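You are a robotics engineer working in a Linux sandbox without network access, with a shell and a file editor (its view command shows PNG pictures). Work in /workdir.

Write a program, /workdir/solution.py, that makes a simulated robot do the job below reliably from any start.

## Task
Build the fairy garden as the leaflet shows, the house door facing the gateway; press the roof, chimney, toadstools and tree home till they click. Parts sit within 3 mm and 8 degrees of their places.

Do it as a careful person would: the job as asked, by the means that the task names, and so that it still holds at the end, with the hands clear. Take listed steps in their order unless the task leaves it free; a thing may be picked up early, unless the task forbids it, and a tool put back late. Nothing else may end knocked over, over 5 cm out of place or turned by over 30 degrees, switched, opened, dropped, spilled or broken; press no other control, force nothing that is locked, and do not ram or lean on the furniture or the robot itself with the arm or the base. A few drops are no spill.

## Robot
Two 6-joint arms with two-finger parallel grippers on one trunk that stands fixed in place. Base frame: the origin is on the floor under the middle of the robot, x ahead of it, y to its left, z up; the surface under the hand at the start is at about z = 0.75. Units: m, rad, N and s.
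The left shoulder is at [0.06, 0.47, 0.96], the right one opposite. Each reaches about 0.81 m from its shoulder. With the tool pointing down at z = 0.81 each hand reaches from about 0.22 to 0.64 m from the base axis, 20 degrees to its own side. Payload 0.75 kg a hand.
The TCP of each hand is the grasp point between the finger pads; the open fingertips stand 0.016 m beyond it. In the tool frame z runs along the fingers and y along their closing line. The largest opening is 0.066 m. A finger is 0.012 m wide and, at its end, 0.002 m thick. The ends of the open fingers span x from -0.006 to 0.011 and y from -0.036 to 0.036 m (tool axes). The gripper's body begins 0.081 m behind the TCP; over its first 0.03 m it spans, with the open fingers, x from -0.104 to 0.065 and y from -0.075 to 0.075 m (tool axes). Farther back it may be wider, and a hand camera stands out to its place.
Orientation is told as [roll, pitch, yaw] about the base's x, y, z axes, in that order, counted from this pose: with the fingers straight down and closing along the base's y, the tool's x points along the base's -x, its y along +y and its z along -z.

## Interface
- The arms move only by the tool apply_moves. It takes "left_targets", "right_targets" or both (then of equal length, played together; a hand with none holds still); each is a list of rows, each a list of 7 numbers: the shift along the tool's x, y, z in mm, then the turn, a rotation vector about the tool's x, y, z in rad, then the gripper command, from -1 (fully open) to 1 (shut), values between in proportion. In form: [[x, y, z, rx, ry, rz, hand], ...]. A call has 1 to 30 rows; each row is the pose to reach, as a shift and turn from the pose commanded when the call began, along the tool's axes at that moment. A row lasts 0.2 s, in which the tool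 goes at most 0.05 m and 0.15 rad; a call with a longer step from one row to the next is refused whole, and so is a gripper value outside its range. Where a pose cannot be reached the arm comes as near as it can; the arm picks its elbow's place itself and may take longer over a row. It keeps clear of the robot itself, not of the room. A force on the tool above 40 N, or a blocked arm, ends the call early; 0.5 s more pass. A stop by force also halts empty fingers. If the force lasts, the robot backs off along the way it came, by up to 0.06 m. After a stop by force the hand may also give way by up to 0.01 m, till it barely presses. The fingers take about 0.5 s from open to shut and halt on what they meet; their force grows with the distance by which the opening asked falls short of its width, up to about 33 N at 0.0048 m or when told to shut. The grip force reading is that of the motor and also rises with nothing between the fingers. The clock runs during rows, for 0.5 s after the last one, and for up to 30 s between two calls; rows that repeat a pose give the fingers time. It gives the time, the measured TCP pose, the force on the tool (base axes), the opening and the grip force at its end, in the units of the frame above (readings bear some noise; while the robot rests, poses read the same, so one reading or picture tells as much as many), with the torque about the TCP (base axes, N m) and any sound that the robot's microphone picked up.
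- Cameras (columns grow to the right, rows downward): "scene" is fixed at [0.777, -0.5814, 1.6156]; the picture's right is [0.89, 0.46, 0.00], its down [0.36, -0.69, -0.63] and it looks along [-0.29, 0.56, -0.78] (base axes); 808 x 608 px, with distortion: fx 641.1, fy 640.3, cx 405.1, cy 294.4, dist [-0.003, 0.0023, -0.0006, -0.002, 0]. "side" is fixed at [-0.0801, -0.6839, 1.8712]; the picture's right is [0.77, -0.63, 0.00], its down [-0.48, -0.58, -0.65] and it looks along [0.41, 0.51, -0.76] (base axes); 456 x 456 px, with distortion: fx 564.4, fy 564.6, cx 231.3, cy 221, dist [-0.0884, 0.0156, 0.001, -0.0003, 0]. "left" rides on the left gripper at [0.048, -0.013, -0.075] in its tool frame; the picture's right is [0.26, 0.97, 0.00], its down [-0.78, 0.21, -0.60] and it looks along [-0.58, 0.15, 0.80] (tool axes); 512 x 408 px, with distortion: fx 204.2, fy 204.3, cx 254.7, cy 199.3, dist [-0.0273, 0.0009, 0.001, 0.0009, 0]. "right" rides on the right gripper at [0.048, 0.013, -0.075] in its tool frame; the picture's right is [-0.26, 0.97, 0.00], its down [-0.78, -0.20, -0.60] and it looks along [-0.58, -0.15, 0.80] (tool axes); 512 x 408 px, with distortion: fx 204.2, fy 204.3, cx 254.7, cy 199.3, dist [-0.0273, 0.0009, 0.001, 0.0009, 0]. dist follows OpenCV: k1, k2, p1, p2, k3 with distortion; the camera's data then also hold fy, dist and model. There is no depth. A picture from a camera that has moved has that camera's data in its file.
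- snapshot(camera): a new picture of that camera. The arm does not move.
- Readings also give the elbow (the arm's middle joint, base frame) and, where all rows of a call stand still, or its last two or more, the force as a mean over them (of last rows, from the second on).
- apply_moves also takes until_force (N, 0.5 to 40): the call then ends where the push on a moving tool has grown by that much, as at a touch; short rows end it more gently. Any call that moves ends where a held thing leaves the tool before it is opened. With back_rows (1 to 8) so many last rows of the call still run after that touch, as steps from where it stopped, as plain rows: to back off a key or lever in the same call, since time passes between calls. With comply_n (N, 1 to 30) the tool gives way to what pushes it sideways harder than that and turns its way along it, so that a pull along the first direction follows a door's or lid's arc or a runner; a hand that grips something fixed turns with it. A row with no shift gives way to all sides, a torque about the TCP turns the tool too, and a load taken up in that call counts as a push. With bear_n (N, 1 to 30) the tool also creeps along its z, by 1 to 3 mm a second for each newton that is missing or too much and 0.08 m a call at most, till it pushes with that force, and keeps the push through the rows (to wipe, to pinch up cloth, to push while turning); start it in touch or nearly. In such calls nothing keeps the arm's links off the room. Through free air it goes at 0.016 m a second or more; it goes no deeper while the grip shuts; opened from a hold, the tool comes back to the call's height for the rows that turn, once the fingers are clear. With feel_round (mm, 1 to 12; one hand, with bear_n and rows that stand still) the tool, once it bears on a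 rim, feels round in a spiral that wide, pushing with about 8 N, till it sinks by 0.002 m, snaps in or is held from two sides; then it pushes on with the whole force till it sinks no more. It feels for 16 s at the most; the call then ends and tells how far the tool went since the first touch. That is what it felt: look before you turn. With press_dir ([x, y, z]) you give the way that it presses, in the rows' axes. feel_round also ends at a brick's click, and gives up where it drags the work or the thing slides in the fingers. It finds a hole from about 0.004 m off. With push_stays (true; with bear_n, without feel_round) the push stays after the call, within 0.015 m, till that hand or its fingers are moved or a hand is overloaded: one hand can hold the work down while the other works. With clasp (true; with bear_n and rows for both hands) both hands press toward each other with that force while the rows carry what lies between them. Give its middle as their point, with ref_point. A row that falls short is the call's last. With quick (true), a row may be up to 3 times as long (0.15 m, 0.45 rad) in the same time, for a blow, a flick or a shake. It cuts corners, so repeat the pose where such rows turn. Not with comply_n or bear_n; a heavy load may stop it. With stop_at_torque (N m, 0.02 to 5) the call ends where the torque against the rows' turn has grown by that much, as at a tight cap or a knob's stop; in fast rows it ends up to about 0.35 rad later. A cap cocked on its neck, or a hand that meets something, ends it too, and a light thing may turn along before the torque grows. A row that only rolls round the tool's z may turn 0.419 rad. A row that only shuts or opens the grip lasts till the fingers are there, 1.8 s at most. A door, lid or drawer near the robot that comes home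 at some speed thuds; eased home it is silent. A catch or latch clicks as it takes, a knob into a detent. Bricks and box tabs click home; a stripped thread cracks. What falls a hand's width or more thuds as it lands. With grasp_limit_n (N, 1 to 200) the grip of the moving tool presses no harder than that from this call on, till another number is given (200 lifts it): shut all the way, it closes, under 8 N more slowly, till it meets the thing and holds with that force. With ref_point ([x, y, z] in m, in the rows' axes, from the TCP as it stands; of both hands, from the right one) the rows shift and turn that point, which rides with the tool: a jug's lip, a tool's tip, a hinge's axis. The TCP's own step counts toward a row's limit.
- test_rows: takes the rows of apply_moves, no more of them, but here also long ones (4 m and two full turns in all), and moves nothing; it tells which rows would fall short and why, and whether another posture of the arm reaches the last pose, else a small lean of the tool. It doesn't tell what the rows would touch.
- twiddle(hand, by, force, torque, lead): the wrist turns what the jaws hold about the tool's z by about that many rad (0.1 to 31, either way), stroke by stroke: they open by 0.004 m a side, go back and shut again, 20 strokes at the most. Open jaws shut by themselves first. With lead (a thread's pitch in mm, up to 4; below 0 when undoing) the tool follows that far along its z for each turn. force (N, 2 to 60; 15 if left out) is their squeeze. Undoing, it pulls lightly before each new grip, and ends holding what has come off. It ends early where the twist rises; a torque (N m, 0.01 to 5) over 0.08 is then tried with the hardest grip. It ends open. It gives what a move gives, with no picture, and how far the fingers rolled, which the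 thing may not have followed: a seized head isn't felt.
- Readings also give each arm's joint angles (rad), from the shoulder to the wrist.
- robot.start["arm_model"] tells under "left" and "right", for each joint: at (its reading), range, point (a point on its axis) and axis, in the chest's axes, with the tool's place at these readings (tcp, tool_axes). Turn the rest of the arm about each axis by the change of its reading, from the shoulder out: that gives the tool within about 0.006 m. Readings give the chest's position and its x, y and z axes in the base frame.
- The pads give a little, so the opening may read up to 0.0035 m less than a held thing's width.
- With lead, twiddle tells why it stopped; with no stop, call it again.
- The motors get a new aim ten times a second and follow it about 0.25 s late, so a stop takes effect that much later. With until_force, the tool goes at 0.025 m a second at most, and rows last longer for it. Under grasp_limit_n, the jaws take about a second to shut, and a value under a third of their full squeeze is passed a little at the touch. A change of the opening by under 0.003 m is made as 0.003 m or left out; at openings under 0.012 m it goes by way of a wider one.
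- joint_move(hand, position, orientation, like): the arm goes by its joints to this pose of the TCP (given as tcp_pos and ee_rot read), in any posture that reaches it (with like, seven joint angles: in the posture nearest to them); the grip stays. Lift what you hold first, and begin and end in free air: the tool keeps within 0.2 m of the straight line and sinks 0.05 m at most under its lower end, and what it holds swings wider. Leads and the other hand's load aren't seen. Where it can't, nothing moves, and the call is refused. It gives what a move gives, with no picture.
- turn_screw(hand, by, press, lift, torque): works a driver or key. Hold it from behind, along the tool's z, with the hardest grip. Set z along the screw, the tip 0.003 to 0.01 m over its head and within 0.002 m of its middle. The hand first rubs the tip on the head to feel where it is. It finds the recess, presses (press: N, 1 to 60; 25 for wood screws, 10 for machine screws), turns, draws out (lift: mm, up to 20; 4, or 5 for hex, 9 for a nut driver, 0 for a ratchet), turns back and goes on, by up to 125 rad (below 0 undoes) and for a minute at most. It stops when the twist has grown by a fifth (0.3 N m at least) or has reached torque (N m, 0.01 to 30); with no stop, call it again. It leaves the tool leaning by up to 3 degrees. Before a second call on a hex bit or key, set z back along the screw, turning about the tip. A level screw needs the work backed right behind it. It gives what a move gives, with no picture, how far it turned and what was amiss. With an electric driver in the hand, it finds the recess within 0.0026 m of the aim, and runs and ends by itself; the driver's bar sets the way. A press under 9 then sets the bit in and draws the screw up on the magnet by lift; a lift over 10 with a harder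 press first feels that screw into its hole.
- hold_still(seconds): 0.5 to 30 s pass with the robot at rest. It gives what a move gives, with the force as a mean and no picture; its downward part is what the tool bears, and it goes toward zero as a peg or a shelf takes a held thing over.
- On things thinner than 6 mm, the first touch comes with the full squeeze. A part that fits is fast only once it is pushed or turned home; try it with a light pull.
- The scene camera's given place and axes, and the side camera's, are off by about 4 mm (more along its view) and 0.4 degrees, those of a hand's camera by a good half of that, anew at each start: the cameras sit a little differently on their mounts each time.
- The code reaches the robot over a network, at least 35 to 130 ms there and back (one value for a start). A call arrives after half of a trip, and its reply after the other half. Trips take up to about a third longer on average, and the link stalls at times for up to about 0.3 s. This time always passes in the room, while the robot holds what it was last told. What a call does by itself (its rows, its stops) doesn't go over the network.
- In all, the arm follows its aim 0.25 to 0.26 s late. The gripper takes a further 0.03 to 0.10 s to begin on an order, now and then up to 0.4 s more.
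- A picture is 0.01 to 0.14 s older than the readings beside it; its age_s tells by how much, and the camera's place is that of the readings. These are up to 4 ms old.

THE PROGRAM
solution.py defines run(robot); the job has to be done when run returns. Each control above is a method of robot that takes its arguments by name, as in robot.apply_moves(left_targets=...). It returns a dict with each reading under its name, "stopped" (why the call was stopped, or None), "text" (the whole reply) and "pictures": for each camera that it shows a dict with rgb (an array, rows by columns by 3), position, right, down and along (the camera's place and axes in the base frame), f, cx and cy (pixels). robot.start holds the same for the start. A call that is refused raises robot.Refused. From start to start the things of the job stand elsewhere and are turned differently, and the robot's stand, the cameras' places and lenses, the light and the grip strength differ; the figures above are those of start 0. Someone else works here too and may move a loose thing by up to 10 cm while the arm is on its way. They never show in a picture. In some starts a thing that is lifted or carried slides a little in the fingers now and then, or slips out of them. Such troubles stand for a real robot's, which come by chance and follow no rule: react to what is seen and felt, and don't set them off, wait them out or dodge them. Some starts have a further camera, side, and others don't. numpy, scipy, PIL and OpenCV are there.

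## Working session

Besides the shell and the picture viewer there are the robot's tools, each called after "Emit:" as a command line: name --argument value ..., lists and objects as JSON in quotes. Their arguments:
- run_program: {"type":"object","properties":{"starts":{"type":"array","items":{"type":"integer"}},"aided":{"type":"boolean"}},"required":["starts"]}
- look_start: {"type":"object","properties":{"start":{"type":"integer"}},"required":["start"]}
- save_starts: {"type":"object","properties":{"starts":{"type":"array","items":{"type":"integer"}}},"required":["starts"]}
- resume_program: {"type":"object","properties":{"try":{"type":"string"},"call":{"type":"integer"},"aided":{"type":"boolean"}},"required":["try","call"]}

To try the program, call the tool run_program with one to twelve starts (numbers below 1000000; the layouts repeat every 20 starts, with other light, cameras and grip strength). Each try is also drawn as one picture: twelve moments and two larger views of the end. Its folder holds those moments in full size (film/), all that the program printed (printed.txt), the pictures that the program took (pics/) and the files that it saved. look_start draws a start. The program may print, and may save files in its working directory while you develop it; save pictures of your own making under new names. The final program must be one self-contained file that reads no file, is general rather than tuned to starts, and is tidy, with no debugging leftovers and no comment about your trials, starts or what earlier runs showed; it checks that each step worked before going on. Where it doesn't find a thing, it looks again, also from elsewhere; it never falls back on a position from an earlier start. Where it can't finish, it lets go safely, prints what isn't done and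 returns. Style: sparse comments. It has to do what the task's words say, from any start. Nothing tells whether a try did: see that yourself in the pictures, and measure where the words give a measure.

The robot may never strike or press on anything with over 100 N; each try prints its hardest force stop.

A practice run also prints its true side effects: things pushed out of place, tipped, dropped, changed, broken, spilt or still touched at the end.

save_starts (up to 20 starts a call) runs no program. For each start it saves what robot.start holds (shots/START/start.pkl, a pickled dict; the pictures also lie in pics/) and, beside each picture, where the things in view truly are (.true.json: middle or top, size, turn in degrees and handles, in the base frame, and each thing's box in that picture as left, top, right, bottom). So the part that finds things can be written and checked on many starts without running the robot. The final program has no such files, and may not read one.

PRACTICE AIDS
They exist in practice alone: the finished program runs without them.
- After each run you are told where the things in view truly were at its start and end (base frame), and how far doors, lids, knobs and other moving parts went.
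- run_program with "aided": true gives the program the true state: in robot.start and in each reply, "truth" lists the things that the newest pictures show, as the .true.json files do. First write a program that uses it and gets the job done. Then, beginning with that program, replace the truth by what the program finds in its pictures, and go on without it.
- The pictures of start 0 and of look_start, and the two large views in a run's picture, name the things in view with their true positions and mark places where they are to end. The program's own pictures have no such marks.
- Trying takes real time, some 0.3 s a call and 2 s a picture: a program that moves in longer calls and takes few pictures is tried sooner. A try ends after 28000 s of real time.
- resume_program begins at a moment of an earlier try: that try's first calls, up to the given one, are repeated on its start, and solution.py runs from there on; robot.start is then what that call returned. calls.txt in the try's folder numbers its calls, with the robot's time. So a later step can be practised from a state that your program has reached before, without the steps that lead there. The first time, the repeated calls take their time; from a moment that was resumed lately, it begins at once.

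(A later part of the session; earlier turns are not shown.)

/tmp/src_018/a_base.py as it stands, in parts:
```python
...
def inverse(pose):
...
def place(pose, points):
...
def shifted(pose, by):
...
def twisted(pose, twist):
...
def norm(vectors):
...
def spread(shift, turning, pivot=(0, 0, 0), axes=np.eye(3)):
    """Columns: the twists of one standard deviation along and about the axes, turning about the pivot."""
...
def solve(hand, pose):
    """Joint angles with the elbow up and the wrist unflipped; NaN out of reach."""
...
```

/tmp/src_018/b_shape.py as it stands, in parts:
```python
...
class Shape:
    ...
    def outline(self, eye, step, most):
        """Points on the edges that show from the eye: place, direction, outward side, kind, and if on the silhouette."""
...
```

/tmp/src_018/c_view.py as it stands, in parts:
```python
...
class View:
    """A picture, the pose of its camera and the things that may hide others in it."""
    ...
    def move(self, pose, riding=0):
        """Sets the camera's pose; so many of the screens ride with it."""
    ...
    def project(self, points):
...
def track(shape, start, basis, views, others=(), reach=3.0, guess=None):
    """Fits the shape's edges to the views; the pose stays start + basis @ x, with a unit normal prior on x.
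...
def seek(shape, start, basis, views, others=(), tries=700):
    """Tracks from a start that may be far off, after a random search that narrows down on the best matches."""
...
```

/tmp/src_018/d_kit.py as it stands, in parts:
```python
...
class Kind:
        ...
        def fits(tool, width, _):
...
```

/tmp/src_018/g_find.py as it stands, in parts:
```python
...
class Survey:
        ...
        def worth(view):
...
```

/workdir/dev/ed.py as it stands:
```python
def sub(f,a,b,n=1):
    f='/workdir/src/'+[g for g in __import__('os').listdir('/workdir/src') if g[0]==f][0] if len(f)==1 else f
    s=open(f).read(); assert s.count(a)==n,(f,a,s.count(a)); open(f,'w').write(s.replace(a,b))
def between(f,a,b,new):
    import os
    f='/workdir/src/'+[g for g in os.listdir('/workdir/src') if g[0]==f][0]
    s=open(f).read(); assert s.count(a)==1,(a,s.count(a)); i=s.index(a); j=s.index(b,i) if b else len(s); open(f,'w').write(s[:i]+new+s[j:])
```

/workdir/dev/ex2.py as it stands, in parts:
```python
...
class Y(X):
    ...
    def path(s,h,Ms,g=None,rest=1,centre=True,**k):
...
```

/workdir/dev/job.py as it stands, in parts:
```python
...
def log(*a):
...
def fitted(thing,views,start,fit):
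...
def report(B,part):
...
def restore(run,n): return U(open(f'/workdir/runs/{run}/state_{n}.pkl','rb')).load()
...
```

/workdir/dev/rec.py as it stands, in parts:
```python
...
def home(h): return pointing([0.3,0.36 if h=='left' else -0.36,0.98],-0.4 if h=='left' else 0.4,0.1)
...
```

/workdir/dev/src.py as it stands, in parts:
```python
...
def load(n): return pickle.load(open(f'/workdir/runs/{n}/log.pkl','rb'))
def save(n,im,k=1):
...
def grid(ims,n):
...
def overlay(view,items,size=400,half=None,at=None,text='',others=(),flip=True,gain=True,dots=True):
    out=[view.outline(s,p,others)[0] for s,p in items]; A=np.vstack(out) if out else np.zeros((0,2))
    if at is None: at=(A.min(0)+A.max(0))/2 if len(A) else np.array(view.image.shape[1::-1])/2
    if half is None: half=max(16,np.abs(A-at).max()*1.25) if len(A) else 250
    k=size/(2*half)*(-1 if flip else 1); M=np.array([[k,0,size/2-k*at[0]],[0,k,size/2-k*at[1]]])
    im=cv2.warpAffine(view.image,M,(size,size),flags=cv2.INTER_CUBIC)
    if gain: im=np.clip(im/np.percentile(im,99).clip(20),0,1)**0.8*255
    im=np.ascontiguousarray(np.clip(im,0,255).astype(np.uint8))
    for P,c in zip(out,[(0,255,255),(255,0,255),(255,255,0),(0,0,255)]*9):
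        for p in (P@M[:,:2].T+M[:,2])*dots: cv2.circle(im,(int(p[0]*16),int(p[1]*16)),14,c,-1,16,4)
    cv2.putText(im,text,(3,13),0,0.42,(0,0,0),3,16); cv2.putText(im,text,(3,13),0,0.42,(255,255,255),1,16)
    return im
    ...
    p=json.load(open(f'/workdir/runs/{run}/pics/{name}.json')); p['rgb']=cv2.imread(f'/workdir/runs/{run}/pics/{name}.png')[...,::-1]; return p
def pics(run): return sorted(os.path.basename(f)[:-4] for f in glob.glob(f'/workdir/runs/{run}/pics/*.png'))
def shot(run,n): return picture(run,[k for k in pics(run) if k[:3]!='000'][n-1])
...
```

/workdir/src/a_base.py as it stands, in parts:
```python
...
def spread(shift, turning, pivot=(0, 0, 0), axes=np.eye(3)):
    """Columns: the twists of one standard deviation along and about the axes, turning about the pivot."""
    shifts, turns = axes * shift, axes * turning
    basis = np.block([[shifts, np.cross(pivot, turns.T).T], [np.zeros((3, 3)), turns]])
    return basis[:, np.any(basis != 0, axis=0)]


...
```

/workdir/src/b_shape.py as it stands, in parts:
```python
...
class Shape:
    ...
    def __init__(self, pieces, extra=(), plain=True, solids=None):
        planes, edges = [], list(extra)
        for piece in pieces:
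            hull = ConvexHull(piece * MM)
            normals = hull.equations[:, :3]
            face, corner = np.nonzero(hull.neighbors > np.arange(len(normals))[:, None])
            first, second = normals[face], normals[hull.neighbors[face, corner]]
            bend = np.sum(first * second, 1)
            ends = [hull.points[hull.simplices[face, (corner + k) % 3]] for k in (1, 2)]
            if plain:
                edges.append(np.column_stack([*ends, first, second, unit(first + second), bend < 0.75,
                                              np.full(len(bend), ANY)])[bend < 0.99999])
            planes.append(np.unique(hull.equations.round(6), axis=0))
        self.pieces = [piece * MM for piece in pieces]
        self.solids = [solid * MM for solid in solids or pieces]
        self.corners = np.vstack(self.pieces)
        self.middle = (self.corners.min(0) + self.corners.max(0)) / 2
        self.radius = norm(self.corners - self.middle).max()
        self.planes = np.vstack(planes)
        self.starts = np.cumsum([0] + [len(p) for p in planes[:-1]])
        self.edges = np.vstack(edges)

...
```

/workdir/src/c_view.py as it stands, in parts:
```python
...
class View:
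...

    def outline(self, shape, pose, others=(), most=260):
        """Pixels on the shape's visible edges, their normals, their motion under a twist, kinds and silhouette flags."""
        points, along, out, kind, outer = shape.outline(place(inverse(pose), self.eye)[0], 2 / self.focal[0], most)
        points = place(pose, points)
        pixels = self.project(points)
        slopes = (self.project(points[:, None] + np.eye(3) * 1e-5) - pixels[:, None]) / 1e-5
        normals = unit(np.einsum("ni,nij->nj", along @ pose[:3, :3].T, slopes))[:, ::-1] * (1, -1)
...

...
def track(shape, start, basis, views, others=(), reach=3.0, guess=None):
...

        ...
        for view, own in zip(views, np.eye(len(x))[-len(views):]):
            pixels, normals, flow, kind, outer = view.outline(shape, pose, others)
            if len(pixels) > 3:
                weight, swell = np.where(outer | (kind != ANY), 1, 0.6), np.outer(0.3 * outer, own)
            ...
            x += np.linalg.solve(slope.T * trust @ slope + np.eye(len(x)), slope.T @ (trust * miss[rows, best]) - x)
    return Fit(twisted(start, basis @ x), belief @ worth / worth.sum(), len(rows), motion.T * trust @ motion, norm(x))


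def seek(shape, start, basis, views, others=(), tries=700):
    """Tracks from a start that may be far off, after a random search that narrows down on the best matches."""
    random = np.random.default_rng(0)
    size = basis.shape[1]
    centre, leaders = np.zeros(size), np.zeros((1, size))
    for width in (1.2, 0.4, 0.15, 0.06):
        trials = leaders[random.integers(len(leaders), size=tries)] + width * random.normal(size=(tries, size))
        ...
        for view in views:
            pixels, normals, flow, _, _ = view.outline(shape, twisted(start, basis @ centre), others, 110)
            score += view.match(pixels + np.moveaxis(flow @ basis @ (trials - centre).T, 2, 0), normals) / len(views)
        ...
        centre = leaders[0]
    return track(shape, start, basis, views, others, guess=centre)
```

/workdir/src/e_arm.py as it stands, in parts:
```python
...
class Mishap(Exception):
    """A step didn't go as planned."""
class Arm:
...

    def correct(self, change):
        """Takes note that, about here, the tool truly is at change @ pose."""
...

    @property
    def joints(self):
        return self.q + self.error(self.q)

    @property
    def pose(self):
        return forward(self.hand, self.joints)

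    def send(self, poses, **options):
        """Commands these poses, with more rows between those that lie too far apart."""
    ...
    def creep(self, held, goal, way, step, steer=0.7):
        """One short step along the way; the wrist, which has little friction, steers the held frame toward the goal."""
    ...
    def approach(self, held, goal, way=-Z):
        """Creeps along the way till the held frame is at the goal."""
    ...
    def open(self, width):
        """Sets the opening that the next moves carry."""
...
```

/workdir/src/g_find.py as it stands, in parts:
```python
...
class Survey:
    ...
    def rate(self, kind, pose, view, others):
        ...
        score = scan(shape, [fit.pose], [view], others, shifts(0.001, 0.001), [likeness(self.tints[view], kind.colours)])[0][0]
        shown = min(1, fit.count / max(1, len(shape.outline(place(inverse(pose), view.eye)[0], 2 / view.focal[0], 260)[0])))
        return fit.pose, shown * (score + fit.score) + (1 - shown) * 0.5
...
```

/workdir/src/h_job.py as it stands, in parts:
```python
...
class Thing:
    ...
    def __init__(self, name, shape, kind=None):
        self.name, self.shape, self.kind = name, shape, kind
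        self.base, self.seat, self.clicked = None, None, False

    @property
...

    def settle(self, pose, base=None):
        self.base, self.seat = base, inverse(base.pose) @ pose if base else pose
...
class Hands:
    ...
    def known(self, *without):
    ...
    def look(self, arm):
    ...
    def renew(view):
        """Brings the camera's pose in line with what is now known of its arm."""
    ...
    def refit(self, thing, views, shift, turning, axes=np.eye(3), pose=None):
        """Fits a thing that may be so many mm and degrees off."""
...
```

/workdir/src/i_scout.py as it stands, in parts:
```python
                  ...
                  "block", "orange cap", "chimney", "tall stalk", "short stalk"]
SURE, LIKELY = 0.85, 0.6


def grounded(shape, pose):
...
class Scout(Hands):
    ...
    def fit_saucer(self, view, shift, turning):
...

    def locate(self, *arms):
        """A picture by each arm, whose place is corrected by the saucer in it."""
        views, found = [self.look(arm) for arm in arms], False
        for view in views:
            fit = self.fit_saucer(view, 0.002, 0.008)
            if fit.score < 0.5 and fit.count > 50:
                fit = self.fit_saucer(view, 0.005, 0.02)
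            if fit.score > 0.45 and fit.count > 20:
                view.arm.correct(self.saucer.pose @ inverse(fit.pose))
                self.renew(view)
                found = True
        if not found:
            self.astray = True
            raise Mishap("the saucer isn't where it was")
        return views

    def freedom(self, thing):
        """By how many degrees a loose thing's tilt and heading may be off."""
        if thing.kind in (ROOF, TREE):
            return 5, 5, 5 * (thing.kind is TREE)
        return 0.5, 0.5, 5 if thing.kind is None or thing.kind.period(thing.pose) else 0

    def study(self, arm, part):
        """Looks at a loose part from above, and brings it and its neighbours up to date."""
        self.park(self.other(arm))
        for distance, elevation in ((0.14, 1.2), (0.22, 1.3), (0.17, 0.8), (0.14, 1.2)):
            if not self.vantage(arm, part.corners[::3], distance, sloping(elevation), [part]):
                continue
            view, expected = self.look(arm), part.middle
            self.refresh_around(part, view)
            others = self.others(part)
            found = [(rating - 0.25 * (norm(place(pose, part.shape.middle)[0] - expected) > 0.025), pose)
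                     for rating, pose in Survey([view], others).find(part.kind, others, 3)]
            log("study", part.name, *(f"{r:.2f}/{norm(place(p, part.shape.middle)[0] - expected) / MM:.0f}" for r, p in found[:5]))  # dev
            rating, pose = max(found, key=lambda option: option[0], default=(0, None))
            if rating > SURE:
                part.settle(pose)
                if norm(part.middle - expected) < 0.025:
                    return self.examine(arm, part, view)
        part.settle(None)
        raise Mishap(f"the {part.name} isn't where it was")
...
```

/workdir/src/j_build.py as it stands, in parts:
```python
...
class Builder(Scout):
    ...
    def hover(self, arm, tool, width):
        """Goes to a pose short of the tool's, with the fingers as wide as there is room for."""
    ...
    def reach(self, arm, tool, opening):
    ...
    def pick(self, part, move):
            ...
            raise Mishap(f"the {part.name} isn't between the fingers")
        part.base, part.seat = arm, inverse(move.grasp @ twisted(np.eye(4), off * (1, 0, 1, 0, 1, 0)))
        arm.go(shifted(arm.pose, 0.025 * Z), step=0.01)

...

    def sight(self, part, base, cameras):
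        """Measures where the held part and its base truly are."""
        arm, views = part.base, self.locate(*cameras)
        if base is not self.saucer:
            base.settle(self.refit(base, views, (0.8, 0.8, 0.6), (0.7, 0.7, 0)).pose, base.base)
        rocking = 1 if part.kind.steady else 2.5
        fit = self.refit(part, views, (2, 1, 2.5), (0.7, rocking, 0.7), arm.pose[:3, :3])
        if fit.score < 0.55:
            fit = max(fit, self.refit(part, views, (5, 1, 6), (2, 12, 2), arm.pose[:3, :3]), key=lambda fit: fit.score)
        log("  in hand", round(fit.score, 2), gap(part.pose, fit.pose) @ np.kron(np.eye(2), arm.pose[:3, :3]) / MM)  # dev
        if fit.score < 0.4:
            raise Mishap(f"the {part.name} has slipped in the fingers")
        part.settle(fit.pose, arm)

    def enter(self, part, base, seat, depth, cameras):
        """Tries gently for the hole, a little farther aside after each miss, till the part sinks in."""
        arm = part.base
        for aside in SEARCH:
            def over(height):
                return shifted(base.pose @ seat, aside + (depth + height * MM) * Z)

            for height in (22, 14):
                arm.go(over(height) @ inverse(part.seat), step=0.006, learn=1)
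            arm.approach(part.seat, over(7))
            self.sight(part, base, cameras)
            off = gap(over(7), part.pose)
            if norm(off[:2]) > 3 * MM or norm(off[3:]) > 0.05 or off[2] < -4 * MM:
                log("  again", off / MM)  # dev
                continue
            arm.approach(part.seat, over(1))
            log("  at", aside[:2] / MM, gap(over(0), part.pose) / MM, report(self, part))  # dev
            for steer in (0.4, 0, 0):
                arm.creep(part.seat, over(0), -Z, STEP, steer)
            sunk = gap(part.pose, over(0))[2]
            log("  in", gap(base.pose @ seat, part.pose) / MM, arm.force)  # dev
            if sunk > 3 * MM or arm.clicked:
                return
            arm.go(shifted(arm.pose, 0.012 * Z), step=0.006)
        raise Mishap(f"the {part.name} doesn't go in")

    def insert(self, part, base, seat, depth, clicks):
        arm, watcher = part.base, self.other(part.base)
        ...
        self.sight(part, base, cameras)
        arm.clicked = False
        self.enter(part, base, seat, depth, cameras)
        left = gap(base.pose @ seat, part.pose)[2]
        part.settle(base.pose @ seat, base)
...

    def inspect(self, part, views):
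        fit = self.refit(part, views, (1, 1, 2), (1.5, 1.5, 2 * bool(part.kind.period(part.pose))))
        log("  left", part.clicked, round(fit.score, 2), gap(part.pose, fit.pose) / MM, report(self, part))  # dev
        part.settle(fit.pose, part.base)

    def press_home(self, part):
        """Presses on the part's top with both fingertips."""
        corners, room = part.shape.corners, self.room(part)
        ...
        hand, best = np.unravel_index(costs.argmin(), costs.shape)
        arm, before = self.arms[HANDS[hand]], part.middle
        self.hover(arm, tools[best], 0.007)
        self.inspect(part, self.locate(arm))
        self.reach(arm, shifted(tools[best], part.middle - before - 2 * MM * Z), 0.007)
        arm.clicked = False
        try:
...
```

```bash
cd /workdir; awk '/===== roof/,/===== tall/' runs/024_start60/dev.txt | cut -c1-150; awk '/===== gateway/,/END/' runs/024_start60/dev.txt | cut -c1-150 | head -12;  awk '/===== red cap/,/MISHAP/' runs/024_start62/dev.txt | cut -c1-150 | head -32
```

```text
 248 p64  ===== roof clock 355.20 cpu 36
 251 p65  study roof 1.89/1 1.49/3 1.08/7 0.35/18 0.33/10
 251 p65    examine 0.85
 251 p65  direct roof right 0.51 left inf 0.2 right 0.0 0.4
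 261 p66  pick roof right tilt 15.25 shift [-0.0 1.2 1.4] off [-0.9 1.5 0.2 -3.7 1.1 -8.4] width 56.60 58.00
 266 p68    in hand 0.75 [0.3 2.0 -1.2 2.4 -4.0 -1.0]
 272 p70    in hand 0.73 [1.1 -0.1 0.3 -0.3 2.6 1.1]
 273 p70    at [0.0 0.0] [1.0 -0.2 2.8 2.7 0.9 -0.6] | true-est [-0.8 0.4 -0.1] yaw 53 tilt 2 z 77.0
 276 p70    in [0.4 1.2 2.3 9.0 5.0 -1.2] [1.6 1.4 1.6]
 277 p70    press 8 1.06 [-0.9 -1.1 10.6] False
 278 p70    press 11 1.70 [-2.4 -1.2 13.5] False
 279 p70    press 14 1.95 [-0.4 2.0 17.3] False
 280 p70    press 17 2.98 [-2.0 -1.9 19.0] False
 281 p70    press 20 5.67 [0.5 2.8 20.3] False
 287 p72    left False 0.80 [0.7 -0.3 1.3 1.7 -16.1 -0.0] | true-est [0.4 0.6 1.8] yaw 55 tilt 0 z 69.0
 290 p73    left False 0.87 [-0.5 0.4 0.2 -7.3 6.1 -0.0] | true-est [0.2 0.2 0.5] yaw 55 tilt 0 z 69.0
 298 p73    press 8 0.43 [-0.6 0.9 13.8] False
 299 p73    press 12 0.89 [-3.8 4.0 17.6] False
 300 p73     # heard snap
 300 p73    press 16 1.48 [-1.8 1.8 19.9] True
 304 p73  ===== chimney clock 428.70 cpu 38
 306 p74  study chimney 1.35/1 1.34/1 1.33/1 0.55/6 0.11/48
 306 p74    examine 0.71
 306 p74  direct chimney left 0.99 left 0.1 0.0 right inf 0.1
 316 p75  pick chimney left tilt 29.39 shift [-0.1 -0.2 -0.8] off [-0.9 -0.3 -1.0 -2.5 2.9 5.7] width 13.30 14.80
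 321 p77    in hand 0.83 [2.7 -0.2 0.0 -1.3 61.0 0.4]
 327 p79    in hand 0.82 [-0.7 0.1 -0.6 -0.2 5.3 -1.0]
 330 p79    at [0.0 0.0] [-0.6 0.3 1.6 2.4 3.8 -5.1] | true-est [-0.4 -0.6 0.7] yaw -42 tilt 3 z 107.0
 333 p79    in [0.6 -1.3 5.9 0.0 -9.6 -8.5] [-2.3 5.4 5.8]
 341 p81    in hand 0.83 [0.2 -0.1 -0.1 -0.4 6.1 -0.9]
 343 p81    at [0.0 0.0] [-0.4 0.3 2.1 5.1 3.9 -3.0] | true-est [-0.5 0.0 0.3] yaw -42 tilt 4 z 107.0
 346 p81    in [1.2 -1.6 7.0 -2.4 -11.2 -10.9] [-2.4 5.1 4.5]
 354 p83    in hand 0.83 [-0.4 -0.0 -0.1 -0.1 -3.6 -1.3]
 356 p83    at [0.0 0.0] [-0.5 0.5 0.2 0.9 -1.2 -0.8] | true-est [-0.2 -0.7 -0.0] yaw -42 tilt 4 z 105.0
 359 p83    in [1.1 -0.2 2.7 4.8 -19.9 -3.6] [-1.7 2.4 3.4]
 360 p83    press 8 2.49 [1.3 -4.6 12.8] False
 361 p83     # heard snap
 361 p83    press 11 3.17 [1.7 -3.4 16.2] True
 367 p85    left True 0.86 [-0.0 0.2 -0.0 -2.5 8.9 -0.0] | true-est [-1.7 -0.5 -0.1] yaw -42 tilt 0 z 97.0
 367 p85  ===== tall stalk clock 496.40 cpu 40
 830 p172 ===== gateway clock 1099.40 cpu 60
 830 p172 direct gateway left 0.01 left 0.0 0.0 right inf 0.0
 841 p173 pick gateway left tilt 0.43 shift [1.4 -0.0 2.8] off [-0.5 -0.7 0.8 1.8 5.6 3.4] width 6.90 7.80
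 846 p175   in hand 0.78 [0.4 0.3 2.5 -1.8 -6.7 -4.8]
 852 p177 MISHAP the saucer isn't where it was
 865 p180   risk left 20.00 20 False
 879 p187 MISHAP the saucer isn't where it was
 890 p190   risk left 20.00 20 False
 904 p197 MISHAP the saucer isn't where it was
 915 p200   risk left 20.00 20 False
 929 p207 MISHAP the saucer isn't where it was
 940 p210   risk left 20.00 20 False
 460 p101 ===== red cap clock 633.30 cpu 50
 463 p102 study red cap 1.84/1 1.44/4 0.97/5 0.47/9 0.46/7
 463 p102   examine 0.88
 463 p102 direct red cap right 0.24 left inf 0.0 right 0.0 0.1
 473 p103 pick red cap right tilt 14.71 shift [-0.5 0.5 -1.7] off [-0.7 -2.3 -1.6 4.2 -5.1 2.1] width 38.70 40.00
 478 p105   in hand 0.87 [0.2 0.6 -1.4 -12.8 4.5 4.3]
 484 p107   in hand 0.84 [1.0 -0.4 -0.5 -9.4 8.8 0.5]
 486 p107   at [0.0 0.0] [-0.2 -1.5 -0.8 9.6 0.8 -0.6] | true-est [-2.8 1.0 2.3] yaw -50 tilt 1 z 76.0
 489 p107   in [1.8 0.9 4.3 22.0 -9.4 -1.2] [-0.7 1.7 4.4]
 497 p109   in hand 0.82 [0.1 0.1 0.3 -5.2 1.6 1.1]
 499 p109   at [0.0 0.0] [-0.2 0.8 0.8 31.0 -25.7 -3.3] | true-est [-2.8 1.6 2.1] yaw -50 tilt 1 z 77.0
 502 p109   in [0.7 1.5 4.3 30.4 -33.8 -0.1] [-3.7 -4.2 6.5]
 509 p111   in hand 0.83 [0.4 0.4 -0.7 -8.3 10.3 -0.0]
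 510 p111   at [0.0 0.0] [-0.2 -0.9 3.0 2.9 4.0 1.9] | true-est [-3.4 0.9 2.4] yaw -50 tilt 3 z 78.0
 513 p111   in [-0.6 -0.4 3.9 1.5 6.7 3.1] [-1.1 -3.5 6.9]
 520 p113   in hand 0.84 [0.1 -0.3 -0.3 -0.6 21.4 -1.5]
 523 p113   at [1.2 0.0] [-0.4 -1.6 0.7 -24.2 18.9 -3.3] | true-est [-3.8 1.0 2.2] yaw -51 tilt 6 z 75.0
 526 p113   in [1.9 -0.0 3.9 -19.0 14.9 -5.1] [-2.2 -2.2 4.1]
 533 p115   in hand 0.82 [-0.3 0.0 0.1 4.4 -3.7 -3.4]
 535 p115   at [0.0 1.2] [-0.2 1.6 2.0 14.4 -20.1 -1.4] | true-est [-3.7 1.3 2.0] yaw -51 tilt 3 z 77.0
 538 p115   in [0.9 3.9 4.5 17.7 -24.7 -1.2] [-0.1 -0.5 3.1]
 546 p117   in hand 0.79 [-1.1 -0.1 1.7 34.2 -39.5 1.4]
 546 p117   again [0.5 1.9 -0.8 38.2 -54.7 -5.7]
 552 p119   in hand 0.83 [1.1 -0.1 -1.5 -25.2 31.7 6.7]
 552 p119   again [-1.8 -3.6 1.6 -28.1 34.2 3.5]
 560 p121   in hand 0.81 [0.0 -0.2 0.3 -6.8 9.7 0.0]
 562 p121   at [1.9 1.1] [0.8 0.3 1.0 7.0 11.3 -9.8] | true-est [-3.8 1.0 2.8] yaw -51 tilt 5 z 76.0
 565 p121   in [4.2 3.0 3.3 16.5 4.0 -11.6] [0.1 0.2 4.8]
 574 p123   in hand 0.80 [-0.4 0.5 -0.1 1.5 19.2 -1.4]
 576 p123   at [0.1 2.2] [0.4 0.7 3.3 -16.6 2.1 -2.7] | true-est [-3.9 1.3 2.6] yaw -50 tilt 8 z 77.0
 579 p123   in [0.9 3.0 3.5 -20.4 4.7 -3.0] [-4.2 -6.0 4.4]
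 587 p125   in hand 0.79 [1.0 -0.4 -1.0 8.6 19.1 -2.7]
```

```bash
cd /workdir/dev; export OMP_NUM_THREADS=1 OPENBLAS_NUM_THREADS=1; python fv.py 024_start62 104 107 "saucer,tall stalk,red cap" 370; python - <<'E'
from src import *
for run in ('024_start60','024_start62'):
    s,lg=load(run); last=None; out=[]
    for i,e in enumerate(lg):
        for t in e['r'].get('truth') or []:
            if t['name']=='garden saucer':
                k=(round(t['centre'][0]*1000),round(t['centre'][1]*1000),t['yaw'])
                if k!=last: out.append((i+1,k)); last=k
    print(out[:3],out[-25:])
E
```

```text
12
[(1, (539, 13, -94.0)), (70, (357, 7, -99.0)), (200, (357, 6, -99.0))] [(1, (539, 13, -94.0)), (70, (357, 7, -99.0)), (200, (357, 6, -99.0))]
[(1, (545, 40, -90.0)), (68, (546, 40, -90.0)), (69, (353, 57, -86.0))] [(1, (545, 40, -90.0)), (68, (546, 40, -90.0)), (69, (353, 57, -86.0)), (214, (353, 60, -87.0))]
```

View /workdir/v/a.png

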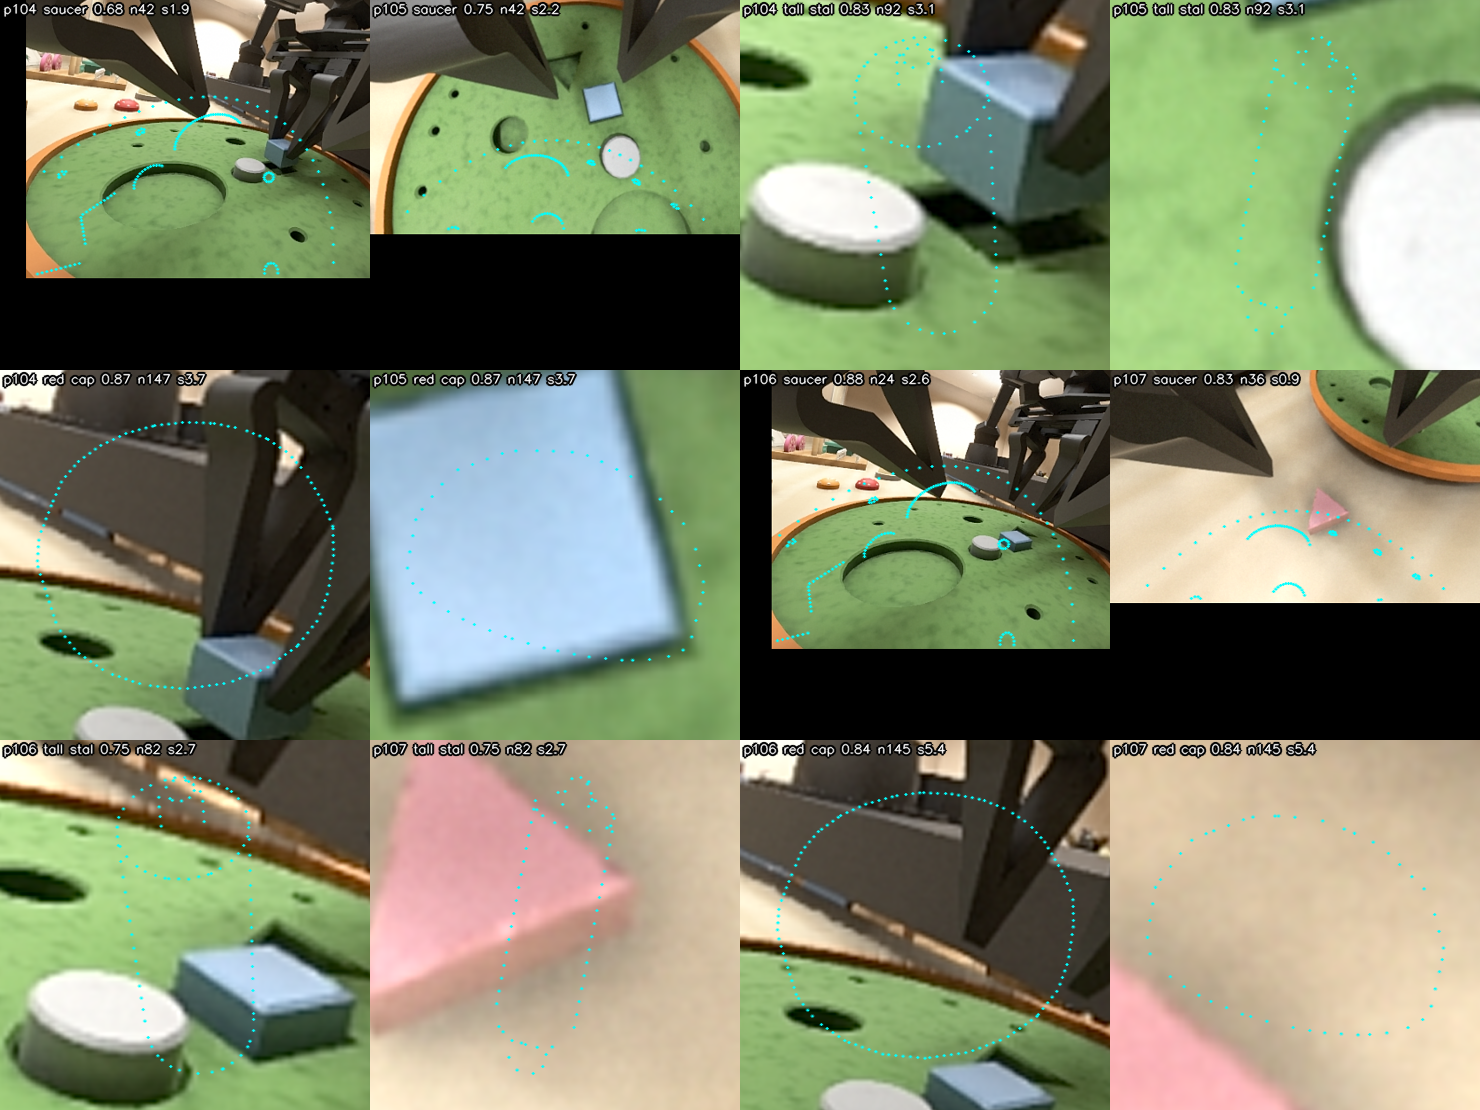

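```bash
cd /workdir/dev; export OMP_NUM_THREADS=1 OPENBLAS_NUM_THREADS=1; sed -i "s|^def pics(run): return sorted(os.path.basename(f)\[:-4\] for f in glob.glob(f'/workdir/runs/{run}/pics/\*.png'))|def pics(run): return sorted((os.path.basename(f)[:-4] for f in glob.glob(f'/workdir/runs/{run}/pics/*.png')),key=lambda n:int(n.split('_')[0]))|" src.py; python fv.py 024_start62 104 107 "saucer,tall stalk,red cap" 370
```

```text
12
```

View /workdir/v/a.png

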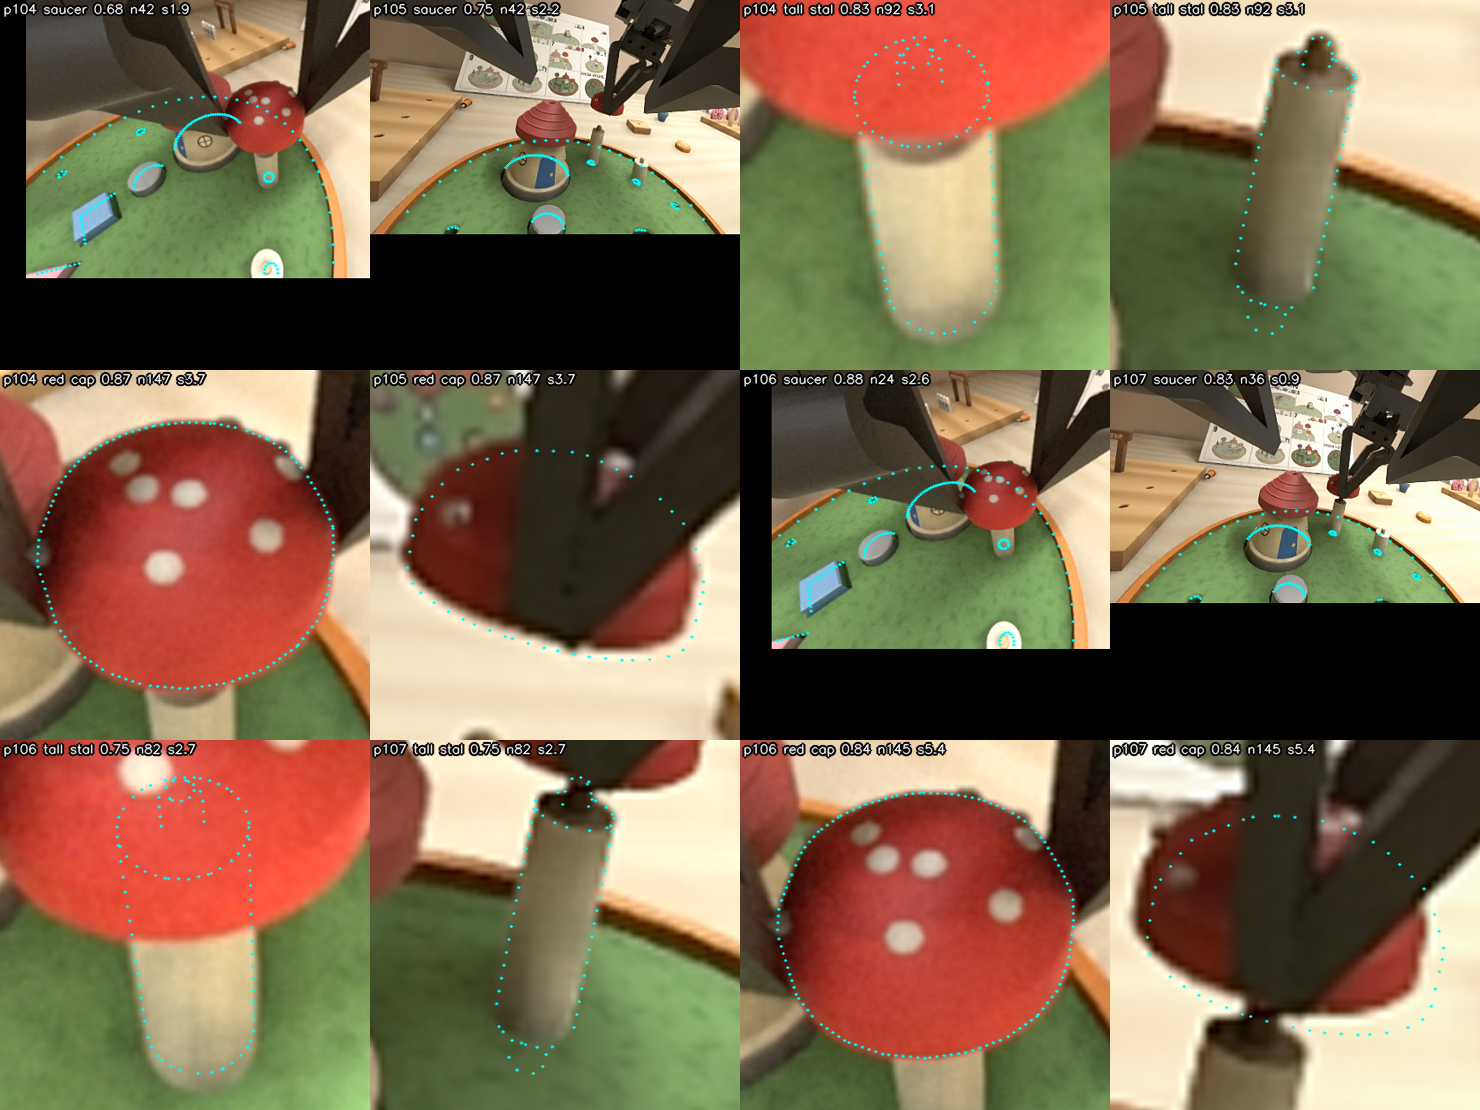

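```bash
cd /workdir/dev; cat > /tmp/e.py <<'E'
import sys; sys.path.insert(0,'/workdir/dev')
from ed import *
sub('a','''    basis = np.block([[shifts, np.cross(pivot, turns.T).T], [np.zeros((3, 3)), turns]])
    return basis[:, np.any(basis != 0, axis=0)]
''','''    return np.block([[shifts, np.cross(pivot, turns.T).T], [np.zeros((3, 3)), turns]])
''')
sub('c','view.outline(shape, pose, others)\n','view.outline(shape, pose, others, shape.detail)\n')
sub('c','others, 110)','others, shape.detail // 2)')
sub('c','others=(), most=260):','others, most):')
sub('b','''        self.planes = np.vstack(planes)
''','''        self.detail = 260 if self.radius < 0.1 else 600
        self.planes = np.vstack(planes)
''')
sub('g','2 / view.focal[0], 260)','2 / view.focal[0], shape.detail)')
sub('c','''    return Fit(twisted(start, basis @ x), belief @ worth / worth.sum(), len(rows), motion.T * trust @ motion, norm(x))
''','''    shared = motion.T * trust @ swell
    info = motion.T * trust @ motion - shared @ np.linalg.solve(swell.T * trust @ swell + np.eye(len(x)), shared.T)
    return Fit(twisted(start, basis @ x), belief @ worth / worth.sum(), len(rows), info, norm(x))
''')
sub('c','''    random = np.random.default_rng(0)
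    size = basis.shape[1]
''','''    random = np.random.default_rng(0)
    axes, sizes, _ = np.linalg.svd(basis, full_matrices=False)
    basis, size = (axes * sizes)[:, sizes > 1e-6], np.sum(sizes > 1e-6)
''')
sub('c','''    return track(shape, start, basis, views, others, guess=centre)
''','''    return track(shape, start, basis, views, others, guess=centre)


def firmness(shape, fit, eye):
    """The fit's information, allowing for a shape that is a little off."""
    slack = 0.3 * MM / shape.radius
    middle = fit.pose[:3, :3] @ shape.middle
    doubt = np.c_[spread(0.25 * MM, slack, middle), np.r_[slack * (fit.pose[:3, 3] + middle - eye), 0, 0, 0]]
    return np.linalg.solve(np.eye(6) + fit.info @ doubt @ doubt.T, fit.info)


def fuse(bases, twists, infos):
    """The x, with a unit normal prior, for which each basis @ x best explains its twist; outliers count for little."""
    trust = np.ones(len(bases))
    for _ in range(6):
        weighed = np.einsum("n,nij,nik->njk", trust, bases, infos)
        x = np.linalg.solve(np.sum(weighed @ bases, 0) + np.eye(bases.shape[2]), np.einsum("njk,nk->j", weighed, twists))
        miss = twists - bases @ x
        trust = 1 / (1 + np.einsum("ni,nij,nj->n", miss, infos, miss) / 9)
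    return x
''')
between('i','    def locate(','    def freedom(','''    def locate(self, *arms):
        """A picture by each arm, whose place is corrected by the saucer in it; the saucer may have crept, too."""
        for arm in arms:
            arm.bias = np.zeros(6)
        views, found = [self.look(arm) for arm in arms], {}
        for view in views:
            fit = self.fit_saucer(view, 0.002, 0.008)
            if fit.score < 0.6:
                fit = max(fit, self.fit_saucer(view, 0.005, 0.02), key=lambda fit: fit.score - 0.02 * fit.surprise)
            if fit.score > 0.45 and fit.count > 20:
                found[view] = fit.pose
        if not found:
            self.astray = True
            raise Mishap("the saucer isn't where it was")
        crept = np.mean([gap(self.saucer.pose, pose) for pose in found.values()], 0)
        self.saucer.settle(twisted(self.saucer.pose, crept * (0.2, 0.2, 0, 0, 0, 0.2)))
        for view, pose in found.items():
            view.arm.correct(self.saucer.pose @ inverse(pose))
            self.renew(view)
        return views

    def triangulate(self, views, doubts):
        """Fits the garden, the doubted things and the arms to the views at once; gives each thing's pose and score."""
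        garden = [thing for thing in self.known() if thing.root is self.saucer]
        doubts = {**{thing: thing.doubt(0.5, 0.7) * (thing is not self.saucer) for thing in garden}, **doubts}
        owners, terms, scores = [view.arm for view in views] + list(doubts), [], dict.fromkeys(doubts, 0)
        for view, (thing, doubt) in product(views, doubts.items()):
            pose, others, blocks = thing.pose, self.others(thing), {thing: doubt}
            if len(view.outline(thing.shape, pose, others, thing.shape.detail)[0]) < 15:
                continue
            for arm, sign in ((view.arm, -1), (thing.base, 1)):
                if isinstance(arm, Arm):
                    blocks[arm] = blocks.get(arm, 0) + sign * spread(*ARM_DOUBT, (arm.pose - pose)[:3, 3])
            basis = np.hstack([blocks.get(owner, np.zeros((6, 6))) for owner in owners])
            fit = seek(thing.shape, pose, basis, [view], others)
            fitted(thing, [view], pose, fit)  # dev
            scores[thing] = max(scores[thing], fit.score * min(1, fit.count / 30))
            if fit.score > 0.5:
                terms.append((basis, gap(pose, fit.pose), firmness(thing.shape, fit, view.eye)))
        x = fuse(*map(np.array, zip(*terms))) if terms else np.zeros(6 * len(owners))
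        x = dict(zip(owners, x.reshape(-1, 6)))
        for view in views:
            view.arm.correct(twisted(view.arm.pose, spread(*ARM_DOUBT) @ x[view.arm]) @ inverse(view.arm.pose))
            self.renew(view)
        return {thing: (twisted(thing.pose, doubt @ x[thing]), scores[thing]) for thing, doubt in doubts.items()}

''')
sub('i','SURE, LIKELY = 0.85, 0.6\n','SURE, LIKELY = 0.85, 0.6\nARM_DOUBT = 1.8 * MM, 0.005\n')
sub('h','''    def settle(self, pose, base=None):''','''    @property
    def root(self):
        return self.base.root if isinstance(self.base, Thing) else self

    def doubt(self, shift, turning, axes=np.eye(3)):
        """Its twists if it may be so many mm and degrees off."""
        return spread(np.multiply(shift, MM), np.radians(turning), self.pose[:3, :3] @ self.shape.middle, axes)

    def settle(self, pose, base=None):''')
sub('h','''        self.base, self.seat, self.clicked = None, None, False
''','''        self.base, self.seat, self.gripped, self.clicked = None, None, None, False
''')
sub('j','''        part.base, part.seat = arm, inverse(move.grasp @ twisted(np.eye(4), off * (1, 0, 1, 0, 1, 0)))
''','''        part.base = arm
        part.seat = part.gripped = inverse(move.grasp @ twisted(np.eye(4), off * (1, 0, 1, 0, 1, 0)))
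''')
between('j','    def sight(','    def insert(','''    def sight(self, part, base, cameras):
        """Measures how the part sits in the fingers, and gives the true pose of its base."""
        arm, part.seat = part.base, part.gripped
        views = self.locate(*cameras)
        axes, slack = arm.pose[:3, :3], ((2, 0.7, 2), (0.7, 1.2 if part.kind.steady else 3, 0.7))
        fit = self.refit(part, views[:1], *slack, axes)
        if fit.score < 0.7 or fit.surprise > 4:
            wide = self.refit(part, views[:1], (5, 1, 6), (2, 12, 2), axes)
            log("  slid", fit.score, wide.score, gap(part.pose, wide.pose) @ np.kron(np.eye(2), axes) / MM)  # dev
            if wide.score > fit.score + 0.05:
                part.settle(wide.pose, arm)
                part.gripped = part.seat
        found = self.triangulate(views, {part: part.doubt(*slack, axes)})
        pose, score = found[part]
        log("  in hand", round(score, 2), gap(part.pose, pose) @ np.kron(np.eye(2), axes) / MM, gap(base.pose, found[base][0])[:3] / MM)  # dev
        if score < 0.45:
            raise Mishap(f"the {part.name} has slipped in the fingers")
        part.settle(pose, arm)
        return found[base][0]

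    def enter(self, part, base, seat, depth, cameras):
        """Tries gently for the hole, a little farther aside after each miss; gives how far the part is from home."""
        arm = part.base
        goal = self.sight(part, base, cameras) @ seat
        for aside in SEARCH:
            def over(height):
                return shifted(goal, aside + (depth + height * MM) * Z)

            for height in (22, 14):
                arm.go(over(height) @ inverse(part.seat), step=0.006, learn=1)
            arm.approach(part.seat, over(7))
            goal = self.sight(part, base, cameras) @ seat
            off = gap(over(7), part.pose)
            if norm(off[:2]) > 3.5 * MM or norm(off[3:]) > 0.05 or off[2] < -4 * MM:
                log("  again", off / MM)  # dev
                continue
            arm.approach(part.seat, over(1))
            log("  at", aside[:2] / MM, gap(over(0), part.pose) / MM, report(self, part))  # dev
            for steer in (0.4, 0, 0):
                arm.creep(part.seat, over(0), -Z, STEP, steer)
            left = gap(goal, part.pose)[2]
            log("  in", gap(goal, part.pose) / MM, arm.force)  # dev
            if left < depth - 3 * MM or arm.clicked:
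                return left
            arm.go(shifted(arm.pose, 0.012 * Z), step=0.006)
        raise Mishap(f"the {part.name} doesn't go in")

''')
sub('j','''        self.sight(part, base, cameras)
        arm.clicked = False
        self.enter(part, base, seat, depth, cameras)
        left = gap(base.pose @ seat, part.pose)[2]
''','''        arm.clicked = False
        left = self.enter(part, base, seat, depth, cameras)
''')
between('j','    def inspect(','    def press_home(','''    def inspect(self, part, views):
        """The fitted part's true pose, and how well it shows there."""
        pose, score = self.triangulate(views, {part: part.doubt((1, 1, 2), (1.5, 1.5, 2))})[part]
        log("  left", part.clicked, round(score, 2), gap(part.pose, pose) / MM, report(self, part))  # dev
        return pose, score

''')
sub('j','''        arm, before = self.arms[HANDS[hand]], part.middle
        self.hover(arm, tools[best], 0.007)
        self.inspect(part, self.locate(arm))
        self.reach(arm, shifted(tools[best], part.middle - before - 2 * MM * Z), 0.007)
''','''        arm = self.arms[HANDS[hand]]
        self.hover(arm, tools[best], 0.007)
        seen = place(self.inspect(part, self.locate(arm))[0] @ inverse(part.pose), top)[0]
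        self.reach(arm, shifted(tools[best], seen - top - MM * Z), 0.007)
''')
sub('/workdir/dev/src.py','view.outline(s,p,others)[0]','view.outline(s,p,others,s.detail)[0]')
E
python /tmp/e.py; export OMP_NUM_THREADS=1 OPENBLAS_NUM_THREADS=1; cat > /tmp/t.py <<'E'
import sys; sys.path.insert(0,'/workdir/dev')
from job import *
ims=[]
for run,call,name,n in (('024_start62',339,'chimney',81),('018_start61',355,'tall stalk',104)):
    B=restore(run,call); p=B.named[name]; print(inverse(B.rack.pose)@p.pose*[1,1,1,1000])
    for nm,views,start,pose,score,count,sur in pickle.load(open(f'/workdir/runs/{run}/fits.pkl','rb')):
        if views[0][0]==n and nm in('rack',name):
            v=View(shot(run,n),views[0][1]); print(nm,score,count)
            if nm=='rack': rk=pose
            else: pp=pose
    print(inverse(rk)@pp*[1,1,1,1000]); RACK.detail=600; p.shape.detail=260
    ims.append(overlay(v,[(p.shape,pp),(RACK,rk)],600,half=90,at=v.project(pp[:3,3])))
save('a',grid(ims,2))
E
grep -n "===== chim" ../runs/024_start62/dev.txt; python /tmp/t.py
```

```text
98: 339 p80  ===== chimney clock 465.00 cpu 40
[[   0.19   -0.08    0.98   88.08]
 [   0.98    0.02   -0.19  -91.35]
 [  -0.      1.      0.08    0.98]
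 [   0.      0.      0.   1000.  ]]
rack 0.7747220679019875 82
chimney 0.8780817796385716 85
[[   0.22   -0.1     0.97   89.64]
 [   0.98    0.03   -0.21  -91.03]
 [  -0.      0.99    0.1     5.86]
 [   0.      0.      0.   1000.  ]]
[[  -0.97   -0.      0.23  127.34]
 [   0.23   -0.02    0.97  -55.94]
 [   0.      1.      0.02    6.55]
 [   0.      0.      0.   1000.  ]]
rack 0.7251389492889461 125
tall stalk 0.7080119893421593 100
tall stalk 0.5916190321047469 108
[[   0.97    0.01   -0.26  136.34]
 [  -0.26    0.01   -0.97   -6.39]
 [  -0.01    1.      0.02    7.22]
 [   0.      0.      0.   1000.  ]]
```

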